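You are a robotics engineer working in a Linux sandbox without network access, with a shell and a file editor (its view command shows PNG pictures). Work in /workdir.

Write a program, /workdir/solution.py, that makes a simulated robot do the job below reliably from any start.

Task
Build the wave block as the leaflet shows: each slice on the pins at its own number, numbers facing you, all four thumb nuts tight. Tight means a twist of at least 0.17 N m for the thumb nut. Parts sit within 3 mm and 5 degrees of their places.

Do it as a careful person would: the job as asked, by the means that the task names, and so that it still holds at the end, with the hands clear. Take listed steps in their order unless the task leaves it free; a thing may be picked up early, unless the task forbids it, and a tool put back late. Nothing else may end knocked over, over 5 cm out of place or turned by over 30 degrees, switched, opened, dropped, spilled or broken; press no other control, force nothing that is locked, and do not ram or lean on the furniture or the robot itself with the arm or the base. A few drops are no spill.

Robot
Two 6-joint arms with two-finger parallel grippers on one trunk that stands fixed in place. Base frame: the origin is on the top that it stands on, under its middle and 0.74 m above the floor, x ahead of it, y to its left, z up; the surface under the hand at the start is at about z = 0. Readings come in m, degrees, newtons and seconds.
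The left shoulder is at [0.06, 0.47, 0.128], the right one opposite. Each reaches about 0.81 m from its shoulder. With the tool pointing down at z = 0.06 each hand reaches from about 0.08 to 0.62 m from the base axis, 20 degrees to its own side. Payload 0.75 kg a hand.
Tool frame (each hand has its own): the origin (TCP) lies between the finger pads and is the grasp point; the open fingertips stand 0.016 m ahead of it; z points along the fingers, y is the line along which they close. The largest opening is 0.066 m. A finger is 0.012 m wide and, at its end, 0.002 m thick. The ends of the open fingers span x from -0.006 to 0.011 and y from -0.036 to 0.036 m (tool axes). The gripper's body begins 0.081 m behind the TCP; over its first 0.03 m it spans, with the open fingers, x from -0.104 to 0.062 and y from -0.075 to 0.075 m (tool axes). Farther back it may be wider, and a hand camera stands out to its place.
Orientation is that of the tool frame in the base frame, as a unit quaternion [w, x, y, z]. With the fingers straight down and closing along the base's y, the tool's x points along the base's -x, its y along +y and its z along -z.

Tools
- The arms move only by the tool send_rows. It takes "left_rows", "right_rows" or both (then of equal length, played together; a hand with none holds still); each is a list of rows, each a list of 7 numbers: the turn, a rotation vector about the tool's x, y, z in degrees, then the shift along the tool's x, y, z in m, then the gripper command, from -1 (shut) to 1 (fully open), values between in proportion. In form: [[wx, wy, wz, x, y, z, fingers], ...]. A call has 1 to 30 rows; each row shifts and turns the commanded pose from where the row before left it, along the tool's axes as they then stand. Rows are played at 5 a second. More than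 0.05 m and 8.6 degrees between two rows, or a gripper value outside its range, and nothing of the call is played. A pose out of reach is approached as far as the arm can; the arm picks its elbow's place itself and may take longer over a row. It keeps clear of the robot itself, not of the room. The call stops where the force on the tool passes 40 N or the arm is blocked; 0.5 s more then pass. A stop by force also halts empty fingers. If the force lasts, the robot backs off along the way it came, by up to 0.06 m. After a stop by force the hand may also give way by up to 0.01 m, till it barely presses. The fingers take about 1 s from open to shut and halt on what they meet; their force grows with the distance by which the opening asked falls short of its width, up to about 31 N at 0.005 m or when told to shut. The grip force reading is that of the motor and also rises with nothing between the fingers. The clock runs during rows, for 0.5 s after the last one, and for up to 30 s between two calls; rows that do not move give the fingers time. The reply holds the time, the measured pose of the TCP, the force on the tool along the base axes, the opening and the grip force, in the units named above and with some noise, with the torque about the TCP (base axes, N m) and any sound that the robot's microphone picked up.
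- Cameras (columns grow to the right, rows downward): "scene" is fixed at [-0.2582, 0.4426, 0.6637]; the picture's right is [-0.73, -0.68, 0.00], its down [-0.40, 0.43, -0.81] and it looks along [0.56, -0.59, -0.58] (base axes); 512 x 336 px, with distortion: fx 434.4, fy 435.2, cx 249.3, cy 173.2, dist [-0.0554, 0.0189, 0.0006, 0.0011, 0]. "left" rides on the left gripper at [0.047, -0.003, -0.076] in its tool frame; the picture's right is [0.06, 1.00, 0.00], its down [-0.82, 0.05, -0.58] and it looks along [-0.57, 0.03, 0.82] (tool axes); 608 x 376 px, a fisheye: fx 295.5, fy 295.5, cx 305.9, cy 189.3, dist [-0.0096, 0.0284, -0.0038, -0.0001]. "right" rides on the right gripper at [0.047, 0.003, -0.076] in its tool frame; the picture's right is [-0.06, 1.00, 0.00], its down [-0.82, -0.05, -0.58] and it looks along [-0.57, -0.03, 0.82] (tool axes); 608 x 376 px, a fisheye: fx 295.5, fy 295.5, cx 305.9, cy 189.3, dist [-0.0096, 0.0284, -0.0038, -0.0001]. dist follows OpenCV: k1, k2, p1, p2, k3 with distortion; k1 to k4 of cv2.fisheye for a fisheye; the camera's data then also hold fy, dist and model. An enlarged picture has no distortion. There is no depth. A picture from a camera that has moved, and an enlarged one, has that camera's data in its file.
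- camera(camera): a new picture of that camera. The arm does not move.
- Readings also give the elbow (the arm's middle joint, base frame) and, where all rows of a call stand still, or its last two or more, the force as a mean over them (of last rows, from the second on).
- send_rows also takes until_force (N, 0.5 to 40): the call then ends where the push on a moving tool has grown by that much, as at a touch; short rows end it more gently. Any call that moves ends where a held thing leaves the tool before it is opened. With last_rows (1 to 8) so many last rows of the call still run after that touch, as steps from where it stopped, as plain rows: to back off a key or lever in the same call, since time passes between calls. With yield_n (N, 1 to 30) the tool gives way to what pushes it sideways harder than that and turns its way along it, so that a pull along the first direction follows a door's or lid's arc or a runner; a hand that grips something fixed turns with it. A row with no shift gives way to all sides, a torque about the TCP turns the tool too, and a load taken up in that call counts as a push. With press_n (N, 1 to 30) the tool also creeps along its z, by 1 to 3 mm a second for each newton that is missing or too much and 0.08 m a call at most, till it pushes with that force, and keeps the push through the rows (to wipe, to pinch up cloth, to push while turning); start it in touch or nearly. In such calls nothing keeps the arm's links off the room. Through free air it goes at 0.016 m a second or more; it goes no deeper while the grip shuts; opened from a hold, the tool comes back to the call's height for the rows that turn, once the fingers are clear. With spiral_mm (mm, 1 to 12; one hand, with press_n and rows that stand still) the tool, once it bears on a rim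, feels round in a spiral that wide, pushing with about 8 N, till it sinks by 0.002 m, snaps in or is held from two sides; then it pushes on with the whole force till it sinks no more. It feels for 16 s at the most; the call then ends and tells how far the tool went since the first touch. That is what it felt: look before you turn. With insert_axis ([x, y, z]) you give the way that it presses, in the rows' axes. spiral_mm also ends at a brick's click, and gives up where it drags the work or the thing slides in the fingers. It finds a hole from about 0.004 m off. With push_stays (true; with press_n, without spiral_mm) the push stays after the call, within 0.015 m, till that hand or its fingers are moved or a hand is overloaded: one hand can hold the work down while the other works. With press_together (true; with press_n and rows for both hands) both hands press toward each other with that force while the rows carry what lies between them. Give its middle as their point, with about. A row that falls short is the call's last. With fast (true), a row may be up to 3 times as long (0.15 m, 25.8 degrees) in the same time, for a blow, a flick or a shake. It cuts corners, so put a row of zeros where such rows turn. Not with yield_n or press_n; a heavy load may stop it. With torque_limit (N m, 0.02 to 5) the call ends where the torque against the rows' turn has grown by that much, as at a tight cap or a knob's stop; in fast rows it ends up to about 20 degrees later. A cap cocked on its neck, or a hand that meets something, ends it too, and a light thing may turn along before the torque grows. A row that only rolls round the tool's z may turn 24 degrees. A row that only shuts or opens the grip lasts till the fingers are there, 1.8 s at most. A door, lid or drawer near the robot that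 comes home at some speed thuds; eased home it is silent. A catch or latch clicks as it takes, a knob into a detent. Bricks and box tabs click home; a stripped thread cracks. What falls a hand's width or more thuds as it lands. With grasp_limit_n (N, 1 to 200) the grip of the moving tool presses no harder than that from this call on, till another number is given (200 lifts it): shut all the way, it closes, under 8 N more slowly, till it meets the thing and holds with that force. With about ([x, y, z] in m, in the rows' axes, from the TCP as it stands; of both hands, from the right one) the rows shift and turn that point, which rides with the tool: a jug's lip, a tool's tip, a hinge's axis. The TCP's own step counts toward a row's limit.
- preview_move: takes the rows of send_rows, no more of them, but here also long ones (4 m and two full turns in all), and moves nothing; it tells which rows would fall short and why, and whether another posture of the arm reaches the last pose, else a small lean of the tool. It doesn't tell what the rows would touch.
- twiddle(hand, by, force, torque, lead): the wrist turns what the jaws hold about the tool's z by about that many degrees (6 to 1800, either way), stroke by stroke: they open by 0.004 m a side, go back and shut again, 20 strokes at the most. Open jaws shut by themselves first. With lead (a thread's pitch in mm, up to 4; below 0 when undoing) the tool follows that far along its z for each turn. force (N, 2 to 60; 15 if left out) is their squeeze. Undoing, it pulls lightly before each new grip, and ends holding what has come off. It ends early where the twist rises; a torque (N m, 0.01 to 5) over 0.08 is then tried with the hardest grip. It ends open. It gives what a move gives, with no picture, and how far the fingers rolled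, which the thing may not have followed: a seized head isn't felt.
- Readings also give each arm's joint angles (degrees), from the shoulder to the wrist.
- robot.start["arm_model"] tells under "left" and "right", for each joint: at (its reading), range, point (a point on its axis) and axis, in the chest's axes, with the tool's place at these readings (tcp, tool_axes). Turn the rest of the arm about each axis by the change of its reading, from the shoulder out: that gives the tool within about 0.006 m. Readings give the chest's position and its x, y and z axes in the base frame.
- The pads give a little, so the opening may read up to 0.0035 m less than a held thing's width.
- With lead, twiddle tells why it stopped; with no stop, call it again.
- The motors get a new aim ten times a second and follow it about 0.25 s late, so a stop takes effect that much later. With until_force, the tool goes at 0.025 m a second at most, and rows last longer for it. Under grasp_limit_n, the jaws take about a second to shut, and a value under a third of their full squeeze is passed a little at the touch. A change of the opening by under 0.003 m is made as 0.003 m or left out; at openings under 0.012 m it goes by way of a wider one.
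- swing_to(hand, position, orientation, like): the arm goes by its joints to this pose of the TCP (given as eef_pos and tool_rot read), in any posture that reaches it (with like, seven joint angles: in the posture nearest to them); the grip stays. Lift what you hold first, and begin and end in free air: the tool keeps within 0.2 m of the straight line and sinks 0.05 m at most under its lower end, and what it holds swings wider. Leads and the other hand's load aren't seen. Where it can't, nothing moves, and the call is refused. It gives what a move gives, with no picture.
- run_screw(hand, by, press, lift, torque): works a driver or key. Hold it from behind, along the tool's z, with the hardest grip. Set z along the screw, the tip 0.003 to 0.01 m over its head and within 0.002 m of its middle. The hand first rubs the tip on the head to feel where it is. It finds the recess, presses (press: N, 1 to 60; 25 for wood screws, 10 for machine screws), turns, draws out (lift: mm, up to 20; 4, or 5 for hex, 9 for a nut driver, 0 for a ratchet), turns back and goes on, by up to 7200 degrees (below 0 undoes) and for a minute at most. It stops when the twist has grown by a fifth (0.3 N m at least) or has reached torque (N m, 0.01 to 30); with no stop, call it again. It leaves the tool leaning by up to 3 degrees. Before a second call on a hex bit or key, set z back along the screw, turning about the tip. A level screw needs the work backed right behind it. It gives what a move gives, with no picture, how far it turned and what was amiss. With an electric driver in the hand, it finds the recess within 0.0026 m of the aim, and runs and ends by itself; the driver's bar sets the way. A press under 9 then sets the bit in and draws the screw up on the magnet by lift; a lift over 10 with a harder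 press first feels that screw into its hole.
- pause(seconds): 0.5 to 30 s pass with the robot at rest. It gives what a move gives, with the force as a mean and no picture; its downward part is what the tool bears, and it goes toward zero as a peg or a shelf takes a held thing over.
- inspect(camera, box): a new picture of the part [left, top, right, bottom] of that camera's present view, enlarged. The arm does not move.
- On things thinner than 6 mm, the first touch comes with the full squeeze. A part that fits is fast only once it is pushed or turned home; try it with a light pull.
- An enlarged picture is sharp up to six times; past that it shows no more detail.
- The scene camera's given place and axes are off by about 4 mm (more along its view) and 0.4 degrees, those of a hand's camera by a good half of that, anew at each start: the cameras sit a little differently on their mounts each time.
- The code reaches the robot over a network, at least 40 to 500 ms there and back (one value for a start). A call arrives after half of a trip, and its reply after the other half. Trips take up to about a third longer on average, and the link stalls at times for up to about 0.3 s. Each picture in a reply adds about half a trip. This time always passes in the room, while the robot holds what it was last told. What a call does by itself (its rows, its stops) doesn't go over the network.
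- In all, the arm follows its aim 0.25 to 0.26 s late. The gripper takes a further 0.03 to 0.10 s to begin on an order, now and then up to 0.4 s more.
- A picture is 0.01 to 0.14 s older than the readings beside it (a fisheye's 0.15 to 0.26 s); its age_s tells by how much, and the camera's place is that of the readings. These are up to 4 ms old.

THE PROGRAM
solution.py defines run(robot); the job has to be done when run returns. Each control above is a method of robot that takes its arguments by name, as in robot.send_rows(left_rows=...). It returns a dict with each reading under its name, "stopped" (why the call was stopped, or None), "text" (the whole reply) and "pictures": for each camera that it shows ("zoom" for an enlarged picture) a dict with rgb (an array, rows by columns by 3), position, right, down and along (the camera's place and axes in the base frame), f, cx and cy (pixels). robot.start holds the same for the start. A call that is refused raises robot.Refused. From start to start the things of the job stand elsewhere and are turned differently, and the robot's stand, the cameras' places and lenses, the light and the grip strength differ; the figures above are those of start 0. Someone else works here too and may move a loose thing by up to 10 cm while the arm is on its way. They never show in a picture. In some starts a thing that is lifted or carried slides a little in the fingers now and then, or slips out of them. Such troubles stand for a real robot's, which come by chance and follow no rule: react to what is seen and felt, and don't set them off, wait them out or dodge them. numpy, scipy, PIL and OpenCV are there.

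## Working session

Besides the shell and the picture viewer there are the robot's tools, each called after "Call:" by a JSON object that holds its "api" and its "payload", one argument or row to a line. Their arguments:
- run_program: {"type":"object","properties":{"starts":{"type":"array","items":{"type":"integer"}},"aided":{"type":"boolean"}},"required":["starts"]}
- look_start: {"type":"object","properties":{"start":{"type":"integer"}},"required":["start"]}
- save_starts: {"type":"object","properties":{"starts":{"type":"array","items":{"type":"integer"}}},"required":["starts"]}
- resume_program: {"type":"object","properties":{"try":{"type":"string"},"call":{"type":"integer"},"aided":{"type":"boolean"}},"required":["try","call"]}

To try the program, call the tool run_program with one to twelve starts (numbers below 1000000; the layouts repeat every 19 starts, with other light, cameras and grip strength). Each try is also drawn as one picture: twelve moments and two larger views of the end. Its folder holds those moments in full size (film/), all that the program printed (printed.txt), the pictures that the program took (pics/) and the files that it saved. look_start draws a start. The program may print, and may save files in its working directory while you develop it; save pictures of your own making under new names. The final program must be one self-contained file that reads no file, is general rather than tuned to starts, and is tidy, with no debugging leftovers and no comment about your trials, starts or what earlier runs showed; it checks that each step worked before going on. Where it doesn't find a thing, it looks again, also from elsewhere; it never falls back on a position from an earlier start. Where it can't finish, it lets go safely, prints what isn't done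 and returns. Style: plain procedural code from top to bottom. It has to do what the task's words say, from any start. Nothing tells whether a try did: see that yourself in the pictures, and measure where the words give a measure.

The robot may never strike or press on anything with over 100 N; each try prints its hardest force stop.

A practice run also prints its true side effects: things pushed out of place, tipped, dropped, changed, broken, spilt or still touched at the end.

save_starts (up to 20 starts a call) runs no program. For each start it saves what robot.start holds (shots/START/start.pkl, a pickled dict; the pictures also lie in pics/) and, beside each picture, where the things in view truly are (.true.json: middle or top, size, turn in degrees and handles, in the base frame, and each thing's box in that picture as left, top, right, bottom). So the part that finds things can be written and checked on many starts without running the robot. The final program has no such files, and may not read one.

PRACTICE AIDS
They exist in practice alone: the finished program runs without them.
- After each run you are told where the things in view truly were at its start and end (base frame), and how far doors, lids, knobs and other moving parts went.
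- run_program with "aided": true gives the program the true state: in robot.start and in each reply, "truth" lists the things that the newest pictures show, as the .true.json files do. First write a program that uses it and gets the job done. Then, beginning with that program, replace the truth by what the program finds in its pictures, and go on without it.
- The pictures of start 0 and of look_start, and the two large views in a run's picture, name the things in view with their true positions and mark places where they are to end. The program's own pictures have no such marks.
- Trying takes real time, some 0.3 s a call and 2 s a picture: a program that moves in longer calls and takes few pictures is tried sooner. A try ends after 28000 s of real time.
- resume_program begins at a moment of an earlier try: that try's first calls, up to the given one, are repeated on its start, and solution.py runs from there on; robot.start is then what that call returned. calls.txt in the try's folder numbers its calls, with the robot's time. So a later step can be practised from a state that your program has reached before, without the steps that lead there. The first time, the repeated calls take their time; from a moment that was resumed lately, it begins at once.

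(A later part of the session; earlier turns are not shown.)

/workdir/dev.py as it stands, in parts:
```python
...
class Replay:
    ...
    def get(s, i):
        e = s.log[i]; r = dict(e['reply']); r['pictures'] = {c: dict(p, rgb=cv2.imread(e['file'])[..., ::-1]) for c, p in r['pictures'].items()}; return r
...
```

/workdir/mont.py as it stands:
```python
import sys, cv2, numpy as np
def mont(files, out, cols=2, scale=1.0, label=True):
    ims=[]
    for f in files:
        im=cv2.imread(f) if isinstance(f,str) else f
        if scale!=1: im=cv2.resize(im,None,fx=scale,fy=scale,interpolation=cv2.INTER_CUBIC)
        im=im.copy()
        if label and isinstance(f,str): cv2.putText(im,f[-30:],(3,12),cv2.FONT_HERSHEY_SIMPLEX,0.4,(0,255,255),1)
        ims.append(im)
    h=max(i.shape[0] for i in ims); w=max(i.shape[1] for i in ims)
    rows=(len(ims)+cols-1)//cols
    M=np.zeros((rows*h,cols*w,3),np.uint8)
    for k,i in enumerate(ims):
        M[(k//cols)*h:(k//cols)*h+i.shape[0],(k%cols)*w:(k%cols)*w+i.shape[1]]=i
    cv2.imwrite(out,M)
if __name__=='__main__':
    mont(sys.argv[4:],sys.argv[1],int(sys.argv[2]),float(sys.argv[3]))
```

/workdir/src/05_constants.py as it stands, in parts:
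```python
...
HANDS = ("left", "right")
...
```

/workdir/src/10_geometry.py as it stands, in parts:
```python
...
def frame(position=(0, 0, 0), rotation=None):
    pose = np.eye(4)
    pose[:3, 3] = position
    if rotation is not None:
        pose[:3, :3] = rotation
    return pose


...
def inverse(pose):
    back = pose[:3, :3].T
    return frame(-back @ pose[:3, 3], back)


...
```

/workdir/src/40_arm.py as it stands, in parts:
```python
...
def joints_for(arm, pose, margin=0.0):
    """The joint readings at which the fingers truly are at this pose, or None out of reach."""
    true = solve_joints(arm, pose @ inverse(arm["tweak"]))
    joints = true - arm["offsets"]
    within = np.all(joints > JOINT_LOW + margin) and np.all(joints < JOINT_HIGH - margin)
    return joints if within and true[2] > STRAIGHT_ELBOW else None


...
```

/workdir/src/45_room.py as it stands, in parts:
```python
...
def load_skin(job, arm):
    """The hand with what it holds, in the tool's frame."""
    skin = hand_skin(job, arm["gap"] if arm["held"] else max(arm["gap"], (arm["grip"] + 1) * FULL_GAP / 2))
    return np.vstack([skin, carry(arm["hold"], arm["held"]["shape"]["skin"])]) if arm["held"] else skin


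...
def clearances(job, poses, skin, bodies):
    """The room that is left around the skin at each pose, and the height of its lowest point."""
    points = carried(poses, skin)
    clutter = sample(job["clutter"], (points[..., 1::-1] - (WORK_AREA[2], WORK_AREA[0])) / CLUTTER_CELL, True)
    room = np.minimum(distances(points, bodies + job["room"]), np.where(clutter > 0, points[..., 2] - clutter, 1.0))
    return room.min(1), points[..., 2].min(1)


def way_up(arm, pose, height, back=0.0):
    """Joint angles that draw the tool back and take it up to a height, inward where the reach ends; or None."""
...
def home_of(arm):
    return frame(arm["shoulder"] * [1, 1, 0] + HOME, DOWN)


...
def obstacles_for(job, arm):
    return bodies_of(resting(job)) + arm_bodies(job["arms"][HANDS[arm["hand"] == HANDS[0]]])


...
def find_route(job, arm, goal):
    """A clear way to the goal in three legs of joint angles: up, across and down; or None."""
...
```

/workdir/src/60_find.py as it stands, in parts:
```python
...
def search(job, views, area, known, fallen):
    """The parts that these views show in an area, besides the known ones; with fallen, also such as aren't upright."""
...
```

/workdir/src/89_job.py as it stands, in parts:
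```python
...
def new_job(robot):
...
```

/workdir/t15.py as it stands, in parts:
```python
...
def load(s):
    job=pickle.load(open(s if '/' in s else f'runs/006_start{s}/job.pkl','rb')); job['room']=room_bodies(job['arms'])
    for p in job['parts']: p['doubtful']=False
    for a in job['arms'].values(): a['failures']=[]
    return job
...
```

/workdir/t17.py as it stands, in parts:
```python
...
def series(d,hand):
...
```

```bash
cd /workdir && cat t41.py t33.py; python3 t33.py runs/022_start114 366 390 right | cut -c1-200
```

```text
exec(open('dev.py').read())
R=Replay(sys.argv[1]); fs=[R.log[int(i)-1]['file'] for i in sys.argv[4:]]; mont(fs,'v/m.png',int(sys.argv[2]),float(sys.argv[3]))
exec(open('dev.py').read())
L=pickle.load(open(sys.argv[1]+'/log.pkl','rb')); a,b=int(sys.argv[2]),int(sys.argv[3]); h=sys.argv[4]
for i in range(a-1,b):
    e=L['log'][i]; r=e.get('reply',{})
    if 'left_eef_pos' in r and h+'_rows' in e['args']:
        rows=np.array(e['args'][h+'_rows']); s=rows.sum(0)
        print(i+1,r['t'],len(rows),'cmd',s[:3].round(1),(s[3:6]*1000).round(1),'g%.2f'%rows[-1,6],{k:v for k,v in e['args'].items() if 'rows' not in k and 'axis' not in k},'->',np.array(r[h+'_eef_pos'])*1000,np.array(r[h+'_wrist_force']),np.array(r[h+'_torque']),'%.1f'%(r[h+'_finger_gap']*1000),r[h+'_grasp_force'], (r['stopped'] or '')[:30])
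    else: print(i+1,e['call'])
366 send_rows
367 send_rows
368 661.5 23 cmd [-12.8 -10.4 -89.5] [-305.9  599.8  194.4] g1.00 {} -> [142.   98.  135.1] [ -2.5 -13.3  -2.3] [-0.09 -0.02 -0.02] 66.0 0.0 
369 camera
370 663.1 2 cmd [0.5 0.3 0.4] [-6.2  1.7  0.7] g0.76 {} -> [139.3 104.5 134.4] [ -0.7 -10.4  -1.4] [-0.07  0.07 -0.01] 58.1 0.1 
371 664.3 2 cmd [-0.4  0.3  0.2] [1.3 2.  4.5] g0.76 {} -> [137.1 105.  129.8] [-0.9 -7.2 -0.5] [-0.15 -0.02 -0.03] 58.1 0.1 
372 666.3 6 cmd [ 0.1  0.  -0.3] [18.7 -2.  78. ] g0.76 {} -> [137.9 108.2  53.8] [0.3 2.6 2.9] [-0.16  0.   -0.01] 58.1 0.0 
373 camera
374 667.8 2 cmd [-0.3  0.9  0.1] [2.9 1.  1.7] g0.76 {} -> [136.4 106.1  48.4] [-0.9 -2.6  1. ] [ 0.13 -0.06  0.01] 58.1 0.0 
375 669.0 2 cmd [ 0.7 -2.6  0.2] [ -8.5  -1.7 -26.1] g0.76 {} -> [136.5 104.2  48.4] [ 0.4  4.8 -2.4] [0.16 0.   0.01] 58.1 0.1 
376 670.1 2 cmd [-0.  -0.9 -0.3] [-3.6 -0.1 -2. ] g0.76 {} -> [137. 106.  52.] [ 0.9  5.2 -2.4] [-0.15 -0.07  0.01] 58.1 0.1 
377 671.8 1 cmd [0. 0. 0.] [0. 0. 0.] g-1.00 {} -> [137.3 106.3  53.1] [ 0.7  0.7 -0.5] [-0.02  0.01  0.  ] 42.8 24.8 
378 676.2 18 cmd [ 0.9  1.9 -0.1] [ 304.2  -88.8 -180.6] g-1.00 {} -> [ 224.3 -233.7  174.4] [4.  5.1 1.7] [-0.16  0.06  0.04] 42.8 24.9 
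379 677.4 2 cmd [-0.6  0.5  0. ] [-4.4 -0.7  1.1] g-1.00 {} -> [ 225.  -232.7  175.6] [-1.3 -4.1 -3.1] [ 0.11 -0.11  0.  ] 42.8 24.5 
380 678.6 2 cmd [ 0.   0.5 -0.2] [ 0.1 -0.5 -0.3] g-1.00 {} -> [ 224.5 -232.5  177.7] [-4.  -4.6 -3.6] [ 0.19 -0.08  0.  ] 42.8 25.2 
381 680.5 5 cmd [-0.5  0.2  0.1] [20.3  0.7 89.8] g-1.00 {} -> [ 226.6 -220.9  123.8] [-1.  -3.4  3.1] [0.08 0.07 0.03] 43.2 25.0 stopped in row 5 (right hand):
382 681.5 1 cmd [0. 0. 0.] [0. 0. 0.] g-1.00 {} -> [ 226.6 -221.1  123.9] [-0.7 -2.4 -0.2] [ 0.14 -0.05 -0.05] 43.2 25.7 
383 686.7 22 cmd [-3.1  4.   0.6] [-302.7   90.3  139.2] g-1.00 {} -> [135.5 102.8  70. ] [0.5 2.3 2.1] [-0.15  0.02 -0.02] 43.2 25.7 
384 camera
385 689.3 5 cmd [ 0.2 -5.4 -0.6] [ 0.3 -0.7 -6.5] g-1.00 {} -> [134.  101.1  51.3] [ 1.8 13.6 -0.8] [-0.11 -0.01 -0.01] 43.2 24.6 
386 690.6 3 cmd [ 0.1  0.7 -0. ] [ 6.8 -1.3 17.5] g-1.00 {} -> [135.1 100.2  45.1] [1.7 7.9 0.6] [-0.19  0.05 -0.05] 43.2 24.7 
387 692.2 1 cmd [0. 0. 0.] [0. 0. 0.] g0.76 {} -> [135.9  99.8  44.8] [1.  7.3 0.5] [-0.18 -0.03  0.02] 58.1 0.0 
388 695.2 11 cmd [0.1 3.7 0.5] [-24.5  -0.2 -78.4] g1.00 {} -> [136.1 100.9 142.3] [-1.1 -0.7  2. ] [-0.17  0.08  0.  ] 66.0 0.0 
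389 camera
390 701.3 24 cmd [14.3 12.4 88.7] [ 332.9 -576.3 -188.5] g1.00 {} -> [ 323.4 -463.2  271.7] [6.3 0.4 3.4] [ 0.04 -0.15  0.03] 66.0 0.1 
```

```bash
cd /workdir && python3 t41.py runs/022_start114 2 1.0 369 373 384 389 && awk -F'[][]' '$2>=392 && $2<=420' runs/022_start114/notes.txt | cut -c1-180; cat src/50_camera.py
```

```text
[398]   again a nut 0.83 4 [0.14 0.7  0.44]
[398]   again slice 11 0.32 4 [-2.62 -2.07  0.2 ]
[398]   again a nut 0.79 2 [-0.06 -0.02  0.71]
[398] search_again [0.14 0.1 ] False 4 [('slice 11', 0, [0.131, 0.096], 0.84)]
[398] checkpoint again
[398] plan slice 11 [0.13 0.1 ] cost 7.01 seat [ 0.22 -0.23] [('right', 0, 44)]
[401]   refit a nut [0. 0. 0.] 0.00 0.00 0 0
[401]   refit a nut [0.6  2.3  0.27] 0.19 0.74 43 80
[401]   refit slice 11 [-0.05  2.25  0.81] -0.09 0.77 183 180
[401]   number 11 0.88 best 11 0 [0.38 0.88]
[402]    settle 0 [ 1.41  1.57 -1.81] 0.42
[403]    settle 1 [-0.98 -0.55 -1.3 ] 0.28
[405]   refit slice 11 [-0.55 -1.39  1.26] -0.06 0.69 124 177
[405]    settle 0 [-0.52  1.96  2.62] 0.30
[406]    settle 1 [-0.43  0.87  2.38] 0.56
[407]    settle 2 [2.55 0.36 2.09] 0.33
[408]    settle 3 [0.76 0.37 0.11] 0.09
[409] gripped slice 11 right 42.80 44.00 [ 0.29  0.46 -0.88 -0.09 -0.33  0.01]
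[410]    settle 0 [ 2.8   0.91 -2.29] 0.21
[411]    settle 1 [ 1.42  1.11 -1.49] 0.19
[412]    settle 2 [-0.4  -0.36 -0.68] 0.50
[414]   hold [-0.19 -1.48  0.29 -0.04 -0.05 -0.64] 0.65 96 [0 0 0]
[414]   plate [ 1.94 -2.32  0.12 -0.12 -0.   -0.05] 0.71 267
[415]   off [ -0.15  -0.56 -18.37   0.02   0.16   0.32]
[416]   off [  0.14  -0.02 -14.69  -0.06   0.07   0.15]
[417]   enter [-4.55  0.1   0.    3.5 ]
[418]   down [ 0.32 -4.2  -5.3  20.3 ]
[419]   hold [-0.03 -0.28  0.05  0.28  0.   -0.12] 0.72 93 [0 0 0]

# ---------------------------------------------------------------- the hands' cameras

def paint(view, solids, pose, mask, value, grow):
    for solid in solids:
        corners = solid["corners"]
        chords = corners[:, None, None] + (corners[:, None] - corners[:, None, None]) * np.linspace(0, 0.5, 3)[:, None]
        points = carry(inverse(view["pose"]) @ pose, chords.reshape(-1, 3))
        points = points[unit(points)[:, 2] > 0.2]
        if len(points) < 3:
            continue
        hull = cv2.convexHull(np.round(lens_pixels(view["lens"], points)).astype(np.int32))
        cv2.fillConvexPoly(mask, hull, value)
        if grow:
            cv2.polylines(mask, [hull], True, value, 2 * grow + 1)


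def picture_pose(picture):
    axes = np.array([picture["right"], picture["down"], picture["along"]]).T
    return frame(picture["position"], Rotation.from_matrix(axes).as_matrix())


def place_view(arm, view):
    """Set the view's pose in the room from the readings at which it was taken."""
    view["tool"] = tool_at(arm, view["joints"])
    view["pose"] = view["tool"] @ arm["mount"] @ view["in_tool"]


def hand_view(arm, picture):
    view = make_view(picture, picture_pose(picture))
    in_tool = frame(arm["camera"][:3, 3], arm["read"][:3, :3].T @ view["pose"][:3, :3])
    view.update(hand=arm["hand"], gap=arm["gap"], joints=arm["joints"], in_tool=in_tool)
    place_view(arm, view)
    return view


def mask_fingers(view):
    paint(view, finger_solids(view["gap"]), view["tool"], view["clear"], 0, round(view["lens"]["f"] / 200))
    return view


def mount_camera(arm, picture):
    """Find how the camera sits on the hand from the fingers in its picture."""
    arm["lens"] = make_view(picture, np.eye(4))["lens"]
    arm["camera"] = inverse(arm["read"]) @ picture_pose(picture)
    arm["mount"] = np.eye(4)
    view = hand_view(arm, picture)
    fit = fit_pose([view], finger_shape(arm["gap"]), view["tool"], spread(1.7, 0.25), reaches=(12, 8, 5, 3, 2, 1.5))
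    arm["mount"] = inverse(fit["pose"]) @ view["tool"]
    return fit["support"]


def look(job, hand):
    picture = job["robot"].camera(camera=hand)["pictures"][hand]
    return mask_fingers(hand_view(job["arms"][hand], picture))


def camera_at(arm, tool):
    """A view without a picture, to tell what the camera would see with the tool at this pose."""
    return {"lens": arm["lens"], "pose": tool @ arm["mount"] @ arm["camera"]}


def look_closely(job, hand, points, border=12):
    """An enlarged picture of these points, or None if they are out of view."""
    arm = job["arms"][hand]
    pixels = pixels_of(camera_at(arm, arm["pose"]), np.asarray(points))
    middle, half = (pixels.max(0) + pixels.min(0)) / 2, np.maximum(np.ptp(pixels, axis=0) / 2 + border, 36)
    size = np.array(PICTURE_SIZE)
    low, high = np.clip(middle - half, 0, size), np.clip(middle + half, 0, size)
    if np.any(high - low < 30):
        return None
    picture = job["robot"].inspect(camera=hand, box=[int(value) for value in (*low, *high)])["pictures"]["zoom"]
    return mask_fingers(hand_view(arm, picture))


def viewpoint(target, yaw, lean, distance, ahead=13.0):
    """The tool pose from which the target is seen this many degrees ahead of the fingers' direction."""
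    axes = pointing(yaw, lean)
    sight = axes @ turn("y", -ahead)[:, 2]
    return frame(np.asarray(target) - distance * sight - axes @ CAMERA_PLACE, axes)


# ---------------------------------------------------------------- the plate, and the arms' errors

def level_grid(x0, x1, y0, y1, z, cell):
    xs, ys = np.meshgrid(np.arange(x0, x1, cell), np.arange(y0, y1, cell), indexing="ij")
    return np.stack([xs, ys, np.full_like(xs, z)], -1)


def plate_guesses(view):
    """Poses at which two rows of dark dots in the view match the plate's pins."""
    cell = 0.002
    grid = level_grid(0.0, 0.6, -0.6, 0.4, PLATE_HEIGHT + PIN_HEIGHT / 2, cell)
    grey = view["image"].mean(2)
    around = cv2.morphologyEx(grey, cv2.MORPH_CLOSE, cv2.getStructuringElement(cv2.MORPH_ELLIPSE, (15, 15)))
    dark = np.clip(1 - grey / (around + 10) - 0.3, 0, None) * view["clear"]
    dark = cv2.GaussianBlur(sample(dark.astype(np.float32), pixels_of(view, grid)), (0, 0), 1.2)
    pins = np.array([(pin_x(n), y, 0) for n in range(1, 13) for y in (-ROW_HALF_SPACING, ROW_HALF_SPACING)])
    guesses = []
    for yaw in np.arange(-120, -59, 2.0):
        for scale in (0.95, 1.0, 1.05):
            pattern = np.zeros((141, 141), np.float32)
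            for shift, value in ((0, 1.0), (-0.5, -0.5), (0.5, -0.5)):
                cells = carry(upright(0, 0, 0, yaw), pins + [shift * PIN_PITCH, 0, 0])[:, :2] * scale / cell + 70
                np.add.at(pattern, tuple(np.round(cells).astype(int).T), value)
            score = cv2.filter2D(dark, -1, pattern, borderType=cv2.BORDER_CONSTANT)
            best = np.unravel_index(np.argmax(score), score.shape)
            guesses.append((score[best], upright(*grid[best][:2], 0, yaw)))
    best = max(guesses, key=lambda guess: guess[0])[1]
    return [best @ frame((shift * PIN_PITCH, 0, 0)) for shift in (0, -1, 1, -2, 2)]


def sight_plate(job, view):
    """Fit the plate in a view and keep the fit for the calibration; returns whether it was seen."""
    arm, shape = job["arms"][view["hand"]], job["shapes"]["plate"]
    fits = []
    if len(arm["sightings"]) >= 2:
        fits.append(fit_pose([view], shape, job["plate"], spread(6, 1.5), reaches=(7, 5, 3, 2, 1.5)))
    if len(arm["sightings"]) < 4 and not (fits and fits[0]["support"] > 0.6):
        fits += [fit_pose([view], shape, guess, spread(10, 4), reaches=(6, 5, 4, 3, 2, 1.5))
                 for guess in plate_guesses(view)]
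    fit = max(fits, key=lambda fit: fit["support"])
    if fit["support"] < 0.55 or fit["count"] < 150:
        return False
    doubt = np.linalg.inv(0.2 * fit["weight"] + np.eye(6)) + np.diag(spread(0.4, 0.1) ** 2)
    arm["sightings"].append({"joints": view["joints"], "plate": inverse(view["tool"]) @ fit["pose"],
                             "scale": np.linalg.inv(np.linalg.cholesky(doubt))})
    if job["plate"] is None:
        job["plate"] = upright(*fit["pose"][:2, 3], 0, yaw_of(fit["pose"]))
    calibrate(job)
    return True


def calibrate(job):
    """Find the joints' offsets and the plate's place that agree best with all sightings."""
    arms = list(job["arms"].values())
    doubts = np.concatenate([[0.8, 1.5, 1.5, 3.0, 3.0, 3.0], spread(1.0, 0.25)])

    def misfits(values):
        job["plate"] = upright(values[-3] / 1000, values[-2] / 1000, 0, values[-1])
        errors = [values[:-3]]
        for arm, own in zip(arms, values[:-3].reshape(-1, 12) * doubts):
            arm["offsets"], arm["tweak"] = own[:6], pose_of(own[6:])
            errors += [seen["scale"] @ step_of(inverse(tool_at(arm, seen["joints"]) @ seen["plate"]) @ job["plate"])
                       for seen in arm["sightings"]]
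        return np.concatenate(errors)

    start = [np.concatenate([arm["offsets"], step_of(arm["tweak"])]) / doubts for arm in arms]
    start = np.concatenate(start + [job["plate"][:2, 3] * 1000, [yaw_of(job["plate"])]])
    misfits(least_squares(misfits, start, loss="soft_l1", f_scale=2.0, ftol=1e-4, max_nfev=12).x)
    for arm in arms:
        arm["pose"] = tool_at(arm, arm["joints"])
```

View /workdir/v/m.png

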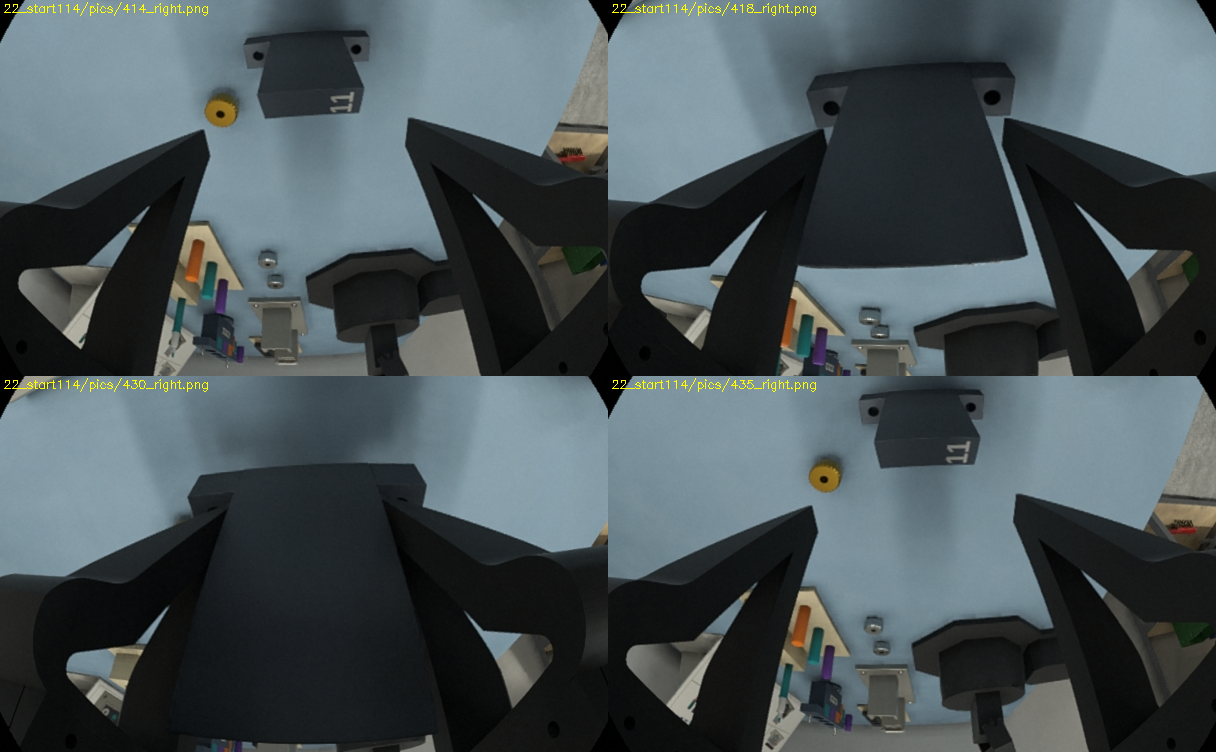

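```bash
cd /workdir && cat dev.py | head -80; cat > t51.py <<'E'
exec(open('dev.py').read())
L=pickle.load(open(sys.argv[1]+'/log.pkl','rb'))
print(L.keys())
R=Replay(sys.argv[1])
job=new_job(R)
for h,a in job['arms'].items(): print(h,a['pose'][:3,3],a['joints'],R.start[h+'_joint angles'], a['gap'])
arm=job['arms']['left']; skin,bodies=load_skin(job,arm),obstacles_for(job,arm)
print(clearances(job,[arm['pose'],home_of(arm)],skin,bodies))
print(joints_for(arm,arm['pose'],-5), way_up(arm,arm['pose'],0.27))
print(find_route(job,arm,home_of(arm)))
E
python3 t51.py runs/022_start132
```

```text
# exec this: loads src + replay robot
import sys, glob, pickle, json, time, build
from mont import mont
for _f in sorted(glob.glob('/workdir/src/*.py')): exec(compile(open(_f).read(), _f, 'exec'))
if 'run' not in globals(): run = None
ECHO = True
exec(open('/workdir/devlog.py').read())
np.set_printoptions(precision=2, suppress=True, linewidth=200)
class End(BaseException): pass
class Replay:
    class Refused(Exception): pass
    def __init__(s, d, upto=None):
        L = pickle.load(open(d + '/log.pkl', 'rb')); s.log = L['log'][:upto]; s.start = L['start']; s.i = 0; s.d = d
        files = sorted(glob.glob(d + '/pics/*.png'), key=lambda f: int(f.split('/')[-1].split('_')[0]))
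        for c, p in s.start['pictures'].items():
            g = [f for f in files if f.endswith('_%s.png' % c)]
            if g: p['rgb'] = cv2.imread(g[0])[..., ::-1]
        files = [f for f in files if '/000_' not in f]; n = sum(len(e['reply']['pictures']) for e in L['log'] if 'reply' in e); files = files[len(files) - n:]; k = 0
        for e in L['log']:
            if 'reply' in e and e['reply']['pictures']: e['file'] = files[k]; k += 1
    def get(s, i):
        e = s.log[i]; r = dict(e['reply']); r['pictures'] = {c: dict(p, rgb=cv2.imread(e['file'])[..., ::-1]) for c, p in r['pictures'].items()}; return r
    def __getattr__(s, name):
        def f(**k):
            if s.i >= len(s.log): raise End('end of log')
            e = s.log[s.i]
            if e['call'] != name: raise End('diverged at %d: %s vs logged %s' % (s.i, name, e['call']))
            s.i += 1; _LOG.append(0)
            if 'refused' in e: raise s.Refused(e['refused'])
            return s.get(s.i - 1)
        return f
def bgr(v): return np.ascontiguousarray(v['image'].clip(0, 255).astype(np.uint8)[..., ::-1])
def draw(v, items, scale=1, blockers=(), mask=False):
    im = bgr(v)
    if mask: im[v['clear'] == 0, 2] = np.minimum(im[v['clear'] == 0, 2].astype(int) + 50, 255)
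    im = cv2.resize(im, None, fx=scale, fy=scale, interpolation=cv2.INTER_CUBIC)
    for shape, pose in items:
        for u in visible_edges(v, shape, pose, blockers)[1]: cv2.circle(im, tuple(int(round(a * 16)) for a in (u + 0.5) * scale - 0.5), 12, (0, 255, 0), -1, cv2.LINE_AA, 4)
    return im
def truth_of(s):
    """true slice poses by number, spacers, bars for layout s"""
    out={}
    for f in glob.glob(f'/workdir/shots/{s%19}/pics/*.true.json'):
        for t in json.load(open(f))['things']: out[(t['name'],*t['centre'])]=t
    return list(out.values())
def true_slices(s):
    T=[t for t in json.load(open(glob.glob(f'/workdir/shots/{s%19}/pics/*scene*.true.json')[0]))['things'] if t['name']=='contour slice']
    return {i+1:upright(*t['centre'][:2],0,t['yaw']) for i,t in enumerate(T)} if len(T)==12 else None

def state_at(d, pkl, upto):
    """job from a checkpoint with the readings of call `upto` (1-based) and that call's view"""
    R=Replay(d); job=pickle.load(open(pkl,'rb')); job['robot']=R; job['views']=[]
    for i in range(upto-1,-1,-1):
        if 't' in R.log[i].get('reply',{}) and 'left_eef_pos' in R.log[i]['reply']: take_readings(job,R.log[i]['reply']); break
    e=R.log[upto-1]; h=e['args'].get('camera')
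    return job,(mask_fingers(hand_view(job['arms'][h],list(R.get(upto-1)['pictures'].values())[0])) if h else None)
dict_keys(['log', 'start'])
left [0.29 0.   0.23] [-63.77  48.84  11.44  -0.07 120.64 -63.81] [63.8, 47.7, 0.0, 13.9, 0.0, 119.4, 63.7] 0.066
right [ 0.33 -0.35  0.33] [ 24.82  -9.05  79.43  -0.02 110.14  24.7 ] [24.8, -9.0, 0.0, 79.4, 0.0, 110.1, 24.7] 0.066
(array([0.02, 0.02]), array([0.21, 0.25]))
None None
None
```

```bash
cd /workdir && cat > t52.py <<'E'
import sys,re
for d in sys.argv[1:]:
    print('==',d); cur=[]; outs=[]; n=0
    for l in open(d+'/notes.txt'):
        m=re.search(r'twist (\S+) \[\s*(\S+)\s+(\S+)\s+(\S+?)\s*\]',l)
        if m: cur.append(float(m.group(4)))
        elif ' back ' in l and cur: outs.append(cur); cur=[]
        elif ' stroke ' in l and 'nut' not in l: n+=1
        elif 'seated a nut' in l:
            if cur: outs.append(cur)
            print('  strokes',n,'|'.join(' '.join('%d'%round(100*t) for t in o) for o in outs[-2:]), ' ', l[l.find('nut')+4:].strip()[:60]); cur=[]; outs=[]; n=0
E
python3 t52.py runs/022_start{114,123,131,139,144}
```

```text
== runs/022_start114
  strokes 16 32 38   [-0.77  0.1   1.43  1.28  0.23 -0.01] 0.63 79
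  strokes 49 -2 7 11 16 16|-4 -1 12 12 17 21 25 13 -2 7 8   [ 0.62  1.26  0.57 -0.15  1.31 -0.01] 0.73 80
  strokes 16 21 19 9 -6 3 15 24 27 35 36   [-0.44 -0.    0.71 -0.13  0.61 -0.1 ] 0.67 80
  strokes 48 1 7 17 22 25 28 27 29 30 34 29 4   [-0.8   0.18  0.78 -0.41  0.92 -0.03] 0.78 78
  strokes 1 25 19 1 6 13 19|26 29 23 10   [-0.05 -0.38  0.07 -1.66 -0.86 -0.45] 0.78 79
  strokes 0 20 21 20 8 -1 2 12 19 32 32   [-0.55  0.25  0.39 -0.29 -0.29  0.13] 0.73 80
  strokes 1 1 5 14 17|9 5 6 6 15 20 25 29 28 26 1   [ 1.33  1.8  -0.42 -0.94  0.65  0.02] 0.50 80
  strokes 0 22 35 35   [-0.81  0.19  1.09  0.99  0.47  0.15] 0.66 79
== runs/022_start123
  strokes 16 27 28 21 17 15 5 -7 12 31 35   [ 0.05 -0.24  0.65  0.94 -0.22  0.17] 0.77 80
  strokes 48 36 33   [-0.14  0.2   0.18 -0.86  0.08 -0.03] 0.80 79
  strokes 16 16 26 33 40   [-0.74  0.36  0.21 -0.14  0.26  0.03] 0.69 78
  strokes 48 26 30 26 28 23 17   [0.09 0.41 0.43 0.11 0.7  0.15] 0.79 80
  strokes 0 35 34   [-0.34 -0.48  1.29  0.67  0.01  0.03] 0.64 80
  strokes 0 -2 9 22 30 38 39   [-0.66  0.54 -0.22  0.57 -0.23 -0.13] 0.65 79
  strokes 0 46 50   [-0.24  0.42 -0.04 -0.22  0.46  0.  ] 0.79 79
  strokes 0 34 39   [ 0.24  0.33  0.19 -0.51  0.45  0.08] 0.66 80
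== runs/022_start131
  strokes 16 26 33 39   [-0.36 -0.41  0.38  0.61  0.09 -0.08] 0.68 79
  strokes 49 6 7 13 14 9 10 14 5 9 13 8 10 9   [-0.13 -0.4   0.18  0.78 -0.04 -0.09] 0.78 80
  strokes 16 27 24 4 8 12 16 21 28 37 40   [-0.26 -0.15  0.53  0.47  0.02  0.13] 0.66 80
  strokes 47 24 22 27 25 28 32 34   [-0.22  0.34  0.24 -0.12  0.22  0.15] 0.79 79
  strokes 0 38 39   [-0.31 -0.48 -0.36  0.48  0.7  -0.09] 0.63 78
  strokes 0 23 30 40 49   [-0.35  0.27  1.45  1.09 -0.27  0.15] 0.62 78
  strokes 0 12 17 23 36|2 15 23 26 38 38   [-0.17  0.12  0.78 -0.46 -0.21 -0.09] 0.76 79
  strokes 0 10 12 15 17 18 17 24 25 30 31 37   [-0.02 -0.55  0.21  0.86 -0.6   0.1 ] 0.68 79
== runs/022_start139
  strokes 16 26 16 17 -5 1 6 19 26 36 38   [-0.29  0.5   0.87  0.74  0.04  0.21] 0.63 80
  strokes 49 24 13 7 11 17 28 14 27 29|15 -9 0 9 15 19 29 29 38 35   [ 0.02 -0.24  0.77  0.52  0.6  -0.  ] 0.77 78
  strokes 16 3 1 9 16 21 24 28 30 33 37   [-0.26  0.52  0.16 -0.38 -0.06  0.19] 0.69 80
  strokes 48 25 21 31 35   [ 0.27  0.35 -0.15 -0.11  0.22 -0.05] 0.79 80
  strokes 0 36 31   [-0.17 -0.21  0.55 -1.03 -0.19 -0.09] 0.77 80
  strokes 0 22 26 32 43   [ 0.18  0.1   0.25 -0.42 -0.   -0.06] 0.76 80
  strokes 0 32 32   [ 0.3   0.3   0.22 -0.11  0.93 -0.05] 0.79 79
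  strokes 0 33 28 31 19   [ 0.08  0.8   1.    1.2  -0.11  0.14] 0.61 80
== runs/022_start144
  strokes 16 23 33 29 15   [-1.15  0.37  1.57  0.12 -0.64 -0.04] 0.78 79
  strokes 49 -3 3 15 30 43 35   [ 0.08  0.29 -0.02  0.19  0.93 -0.15] 0.78 79
  strokes 16 4 -5 -5 14 23 24 30 30 37   [-0.22 -0.12  0.56 -0.13 -0.86  0.21] 0.68 80
  strokes 48 15 8 -2 5 19 29 29 31 37   [-0.35  0.94  0.23  0.88  0.85  0.31] 0.79 80
  strokes 0 24 17 15 12 1 1 7 22 35 40   [-0.54  0.67  0.09  0.38  0.55  0.11] 0.76 80
  strokes 0 -1 3 28 29 36 36   [ 0.22  0.2   0.4  -0.1   0.27 -0.09] 0.78 79
  strokes 0 30 23 17 18 11 -3 5 19 22 32 27 37 34   [-0.38  0.    0.44  0.13 -0.77  0.2 ] 0.79 78
  strokes 0 33 30 26 30 14   [-1.17  0.42  1.83  0.27 -0.82 -0.02] 0.80 78
```

```bash
cd /workdir && grep -il "crack" runs/*/notes.txt; awk -F'[][]' '$2>=655 && $2<=700' runs/022_start131/notes.txt | cut -c1-150; grep -n "pulled\|nut right\|nut left" runs/022_start131/notes.txt
```

```text
[655]   back [-1.15 -0.17  0.26] 1.26
[656]   stroke -53.59 21.40 [-1.65  0.92  0.07] 0.06
[657]   back [-0.64  0.24  0.04] 1.31
[658]   stroke -53.60 21.40 [-1.65  0.83 -0.03] 0.05
[659]   back [-1.15  0.54  0.15] 1.29
[660]   stroke -54.04 21.60 [-1.77  1.21 -0.13] 0.09
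[661]   back [-1.25  0.35  0.14] 1.42
[662] stopped: stopped in row 5 (right hand): the torque grew by the amount asked; the commanded pose is now the measured one
[662]   stroke -61.57 21.40 [-1.62  0.45  0.18] -0.13
[663]    settle 0 [-2.48 -0.95  0.1 ] 0.59
[664]    settle 1 [-1.21 -0.34 -1.9 ] 0.64
[665]    settle 2 [ 0.27 -0.12  0.24] 0.33
[666]   back [1.33 0.32 0.19] -0.02
[668]   back [ 0.43 -0.19  0.31] 0.06
[669] stopped: stopped in row 5 (right hand): the held thing left the tool; the commanded pose is now the measured one
[669]   stroke -61.42 0.00 [ 6.23 -8.76  0.13] -0.06
[672]   plate [ 1.19 -0.34  0.02  0.45 -0.05  0.16] 0.63 852
[672]   seated a nut [-0.13 -0.4   0.18  0.78 -0.04 -0.09] 0.78 80
[672] checkpoint tightened
[672] checkpoint nut1
[672] plan a nut [0.23 0.12] cost 0.47 seat [0.3 0. ] [('left', 0, 24)]
[675]   refit a nut [0.5  0.01 0.26] -0.06 0.70 78 78
[676]    settle 0 [ 1.1   1.21 -1.22] 0.39
[677]    settle 1 [ 0.22  1.08 -0.89] 0.42
[679]   refit a nut [-0.15  0.06  0.15] -0.04 0.69 80 80
[679]    settle 0 [-0.88  0.72  3.54] 0.26
[680]    settle 1 [-0.72  0.51  1.23] 0.33
[681]    settle 2 [-0.18 -0.3   0.51] 0.30
[682] gripped a nut left 22.30 24.00 [ 0.89  0.48 -0.38 -0.16  0.03 -0.12]
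[682] nut left stroke 135 [-61.5   37.07  65.45  -3.14  76.19 -61.06]
[683]    settle 0 [ 1.99 -2.05 -1.59] 0.34
[684]    settle 1 [ 1.19 -1.14 -1.7 ] 0.30
[685]    settle 2 [ 0.03 -0.13 -1.  ] 0.17
[687]   hold [-0.09  0.24  0.6   1.07  0.31  0.01] 0.81 55 [0 0 0]
[687]   plate [-0.97 -0.42  0.75 -0.28 -0.09 -0.12] 0.68 185
[688]   off [ -0.8   -1.84 -14.89  -0.13   0.12  -0.06]
[689]   off [  0.35  -0.06 -10.32  -0.12   0.13  -0.11]
[690]   enter [ -1.52   3.9  -10.7   13.5 ]
[692]   pulled 0.42 [ 0.36  0.89 -1.03] [-0.73  0.29  6.05] [  2.   -4.5 -22. ] 0.02
[692] checkpoint threaded
[693]    settle 0 [ 0.93  1.84 12.47] 1.88
[694]    settle 1 [-0.45  1.22  3.71] 0.45
[695]    settle 2 [-0.34  1.63  0.61] 0.07
[696]    settle 3 [ 0.23  0.13 -0.6 ] 0.07
[697]   back [ 0.72  0.13 -0.31] 0.26
[698]   stroke 73.54 21.20 [-0.47  0.2  -0.47] 0.04
[699]   back [ 0.82  0.49 -0.89] 1.39
[700]   stroke 73.75 21.20 [-0.78  0.22 -0.99] 0.05
430:[466] gripped a nut left 22.70 24.00 [-0.08  0.33  0.55 -0.04 -0.03 -0.11]
431:[466] nut left stroke 135 [-67.77  31.74  74.83  -3.1   72.14 -76.11]
439:[475]   pulled 1.00 [-0.97 -0.02 -0.86] [-1.69 -0.34  6.14] [ -0.6   4.3 -19.9] 0.02
493:[531] gripped a nut right 21.80 24.00 [-0.43  0.45 -0.89 -0.4   0.08 -0.39]
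494:[531] nut right stroke 45 [ 35.04  -1.94 124.21   1.02  56.85 -98.47]
502:[541]   pulled 2.61 [-0.98 -0.45 -1.2 ] [-1.08 -1.3   4.96] [  0.9   0.  -22.6] 0.02
642:[682] gripped a nut left 22.30 24.00 [ 0.89  0.48 -0.38 -0.16  0.03 -0.12]
643:[682] nut left stroke 135 [-61.5   37.07  65.45  -3.14  76.19 -61.06]
652:[692]   pulled 0.42 [ 0.36  0.89 -1.03] [-0.73  0.29  6.05] [  2.   -4.5 -22. ] 0.02
715:[756] gripped a nut right 21.60 24.00 [-0.8  -0.71  0.12  0.04  0.02  0.06]
716:[756] nut right stroke 45 [ 42.83 -10.83 133.98   1.2   55.8  -54.02]
725:[766]   pulled 1.80 [-0.4   0.49 -1.41] [-1.3   0.28  4.69] [  5.2   5.3 -25. ] 0.02
```

```bash
cd /workdir && cat > t53.py <<'E'
# drift of the hand along its x during twist series and slide-offs
exec(open('dev.py').read())
import re
for d in sys.argv[1:]:
    L=pickle.load(open(d+'/log.pkl','rb'))['log']; rows=[]
    prev=None; series=[]
    def P(r,h):
        w,x,y,z=r[h+'_tool_rot']; return frame(r[h+'_eef_pos'],Rotation.from_quat([x,y,z,w]).as_matrix())
    last=None; out=[]
    for i,e in enumerate(L):
        r=e.get('reply',{})
        if 'left_eef_pos' not in r or e['call']!='send_rows': continue
        hs=[h for h in HANDS if h+'_rows' in e['args']]; h=hs[0]; R=np.array(e['args'][h+'_rows'])
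        twist = len(R)==2 and abs(R[1,2]-4)<1e-6 and R[1,6]==-1
        if twist:
            if not series: series=[P(last,h)]; gaps=[]; tq=[]; first=i+1
            series.append(P(r,h)); gaps.append(r[h+'_finger_gap']*1000); tq.append(r[h+'_torque'][2])
        elif series:
            dd=(inverse(series[-1])@series[0])[:3,3]*-1000
            out.append('%s%d:n%d x%+.1f y%+.1f gap%.0f-%.0f T%.2f'%(hh[0],first,len(gaps),dd[0],dd[1],gaps[0],gaps[-1],max(tq))); series=[]
        if r['stopped'] and 'left the tool' in r['stopped'] and 'torque_limit' in e['args']:
            dd=(inverse(P(r,h))@P(last,h))[:3,3]*-1000; out.append('%s%d SLID x%+.1f y%+.1f'%(h[0],i+1,dd[0],dd[1]))
        last=r; hh=h
    print(d); print('  '+'\n  '.join(' | '.join(out[k:k+4]) for k in range(0,len(out),4)))
E
python3 t53.py runs/022_start{114,131,139,144,98,136}
```

```text
runs/022_start114
  l646:n2 x-0.0 y-0.3 gap22-22 T0.38 | r791:n6 x+10.2 y-2.9 gap21-6 T0.16 | r798 SLID x+11.0 y+1.1 | r803:n12 x+5.5 y-0.3 gap22-18 T0.25
  r882:n10 x+1.1 y-1.7 gap23-22 T0.36 | r1048:n12 x+2.4 y-1.2 gap22-21 T0.34 | r1075:n9 x+12.5 y-0.9 gap22-8 T0.32 | r1088:n7 x+6.9 y-0.8 gap22-17 T0.25
  r1101:n4 x+2.9 y+0.4 gap22-22 T0.29 | r1117:n10 x-0.1 y-1.6 gap23-22 T0.32 | r1136:n5 x+10.6 y-4.0 gap20-0 T0.17 | r1146:n11 x+1.9 y-0.6 gap23-21 T0.29
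  l1169:n3 x-0.1 y+1.1 gap21-22 T0.35
runs/022_start131
  l517:n3 x+0.4 y-0.2 gap21-21 T0.39 | r608:n13 x+2.9 y+3.4 gap21-21 T0.14 | r667:n1 x+3.9 y+2.5 gap18-18 T-0.01 | r669 SLID x+10.9 y-3.7
  l734:n10 x+1.3 y+0.9 gap23-21 T0.40 | r870:n7 x+0.2 y+1.5 gap21-21 T0.34 | l891:n2 x+1.1 y+0.8 gap22-22 T0.39 | l905:n4 x+0.1 y-0.1 gap21-21 T0.49
  r920:n5 x+5.0 y-0.0 gap20-18 T0.52 | r927:n6 x+4.9 y+1.8 gap22-21 T0.38 | r943:n11 x+1.4 y+2.6 gap21-21 T0.37
runs/022_start139
  l504:n10 x+0.6 y+0.6 gap23-21 T0.38 | r635:n10 x+7.3 y+1.5 gap23-18 T0.29 | r650:n10 x+1.6 y+0.3 gap23-21 T0.38 | r719:n10 x+1.1 y+0.1 gap22-21 T0.37
  r850:n4 x-0.1 y-0.2 gap22-22 T0.35 | r866:n2 x+1.2 y-0.5 gap22-22 T0.36 | r878:n4 x-0.1 y+0.0 gap21-21 T0.43 | r891:n2 x+1.0 y-2.0 gap22-22 T0.32
  l909:n4 x+2.6 y-0.3 gap22-22 T0.33
runs/022_start144
  r504:n4 x-0.2 y+0.5 gap23-23 T0.33 | r630:n6 x+1.4 y-0.3 gap22-22 T0.43 | l703:n9 x-0.5 y+0.2 gap23-22 T0.37 | r844:n9 x+0.4 y+0.2 gap23-22 T0.37
  r860:n10 x+1.2 y-0.2 gap23-22 T0.40 | r878:n6 x+1.1 y+0.3 gap22-22 T0.36 | l901:n13 x+1.4 y-0.4 gap23-22 T0.37 | r924:n5 x+3.6 y+0.4 gap22-22 T0.33
runs/022_start98
  l532:n5 x+0.5 y-0.3 gap21-21 T0.34 | r662:n7 x+1.6 y+0.1 gap23-22 T0.32 | r741:n5 x+1.1 y+1.7 gap23-23 T0.34 | r888:n9 x+0.4 y-0.1 gap23-21 T0.34
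  r907:n2 x+0.3 y+1.2 gap21-21 T0.37 | r917:n8 x+5.0 y-0.3 gap23-21 T0.44 | l936:n6 x+1.9 y-0.7 gap22-21 T0.38 | r951:n7 x+0.8 y-0.9 gap23-22 T0.34
runs/022_start136
  l585:n13 x+1.4 y+1.0 gap23-22 T0.11 | l628:n6 x+0.3 y-1.0 gap22-21 T0.36 | r761:n7 x+2.3 y-0.3 gap23-22 T0.37 | r853:n10 x+1.6 y+1.5 gap22-21 T0.39
  r1067:n10 x+0.1 y+0.2 gap23-21 T0.34 | r1090:n2 x+0.1 y+1.8 gap23-23 T0.34 | r1104:n7 x+1.4 y+0.0 gap23-22 T0.42 | l1123:n7 x+0.8 y-0.5 gap23-22 T0.41
  r1141:n4 x-0.5 y-0.8 gap23-23 T0.32
```

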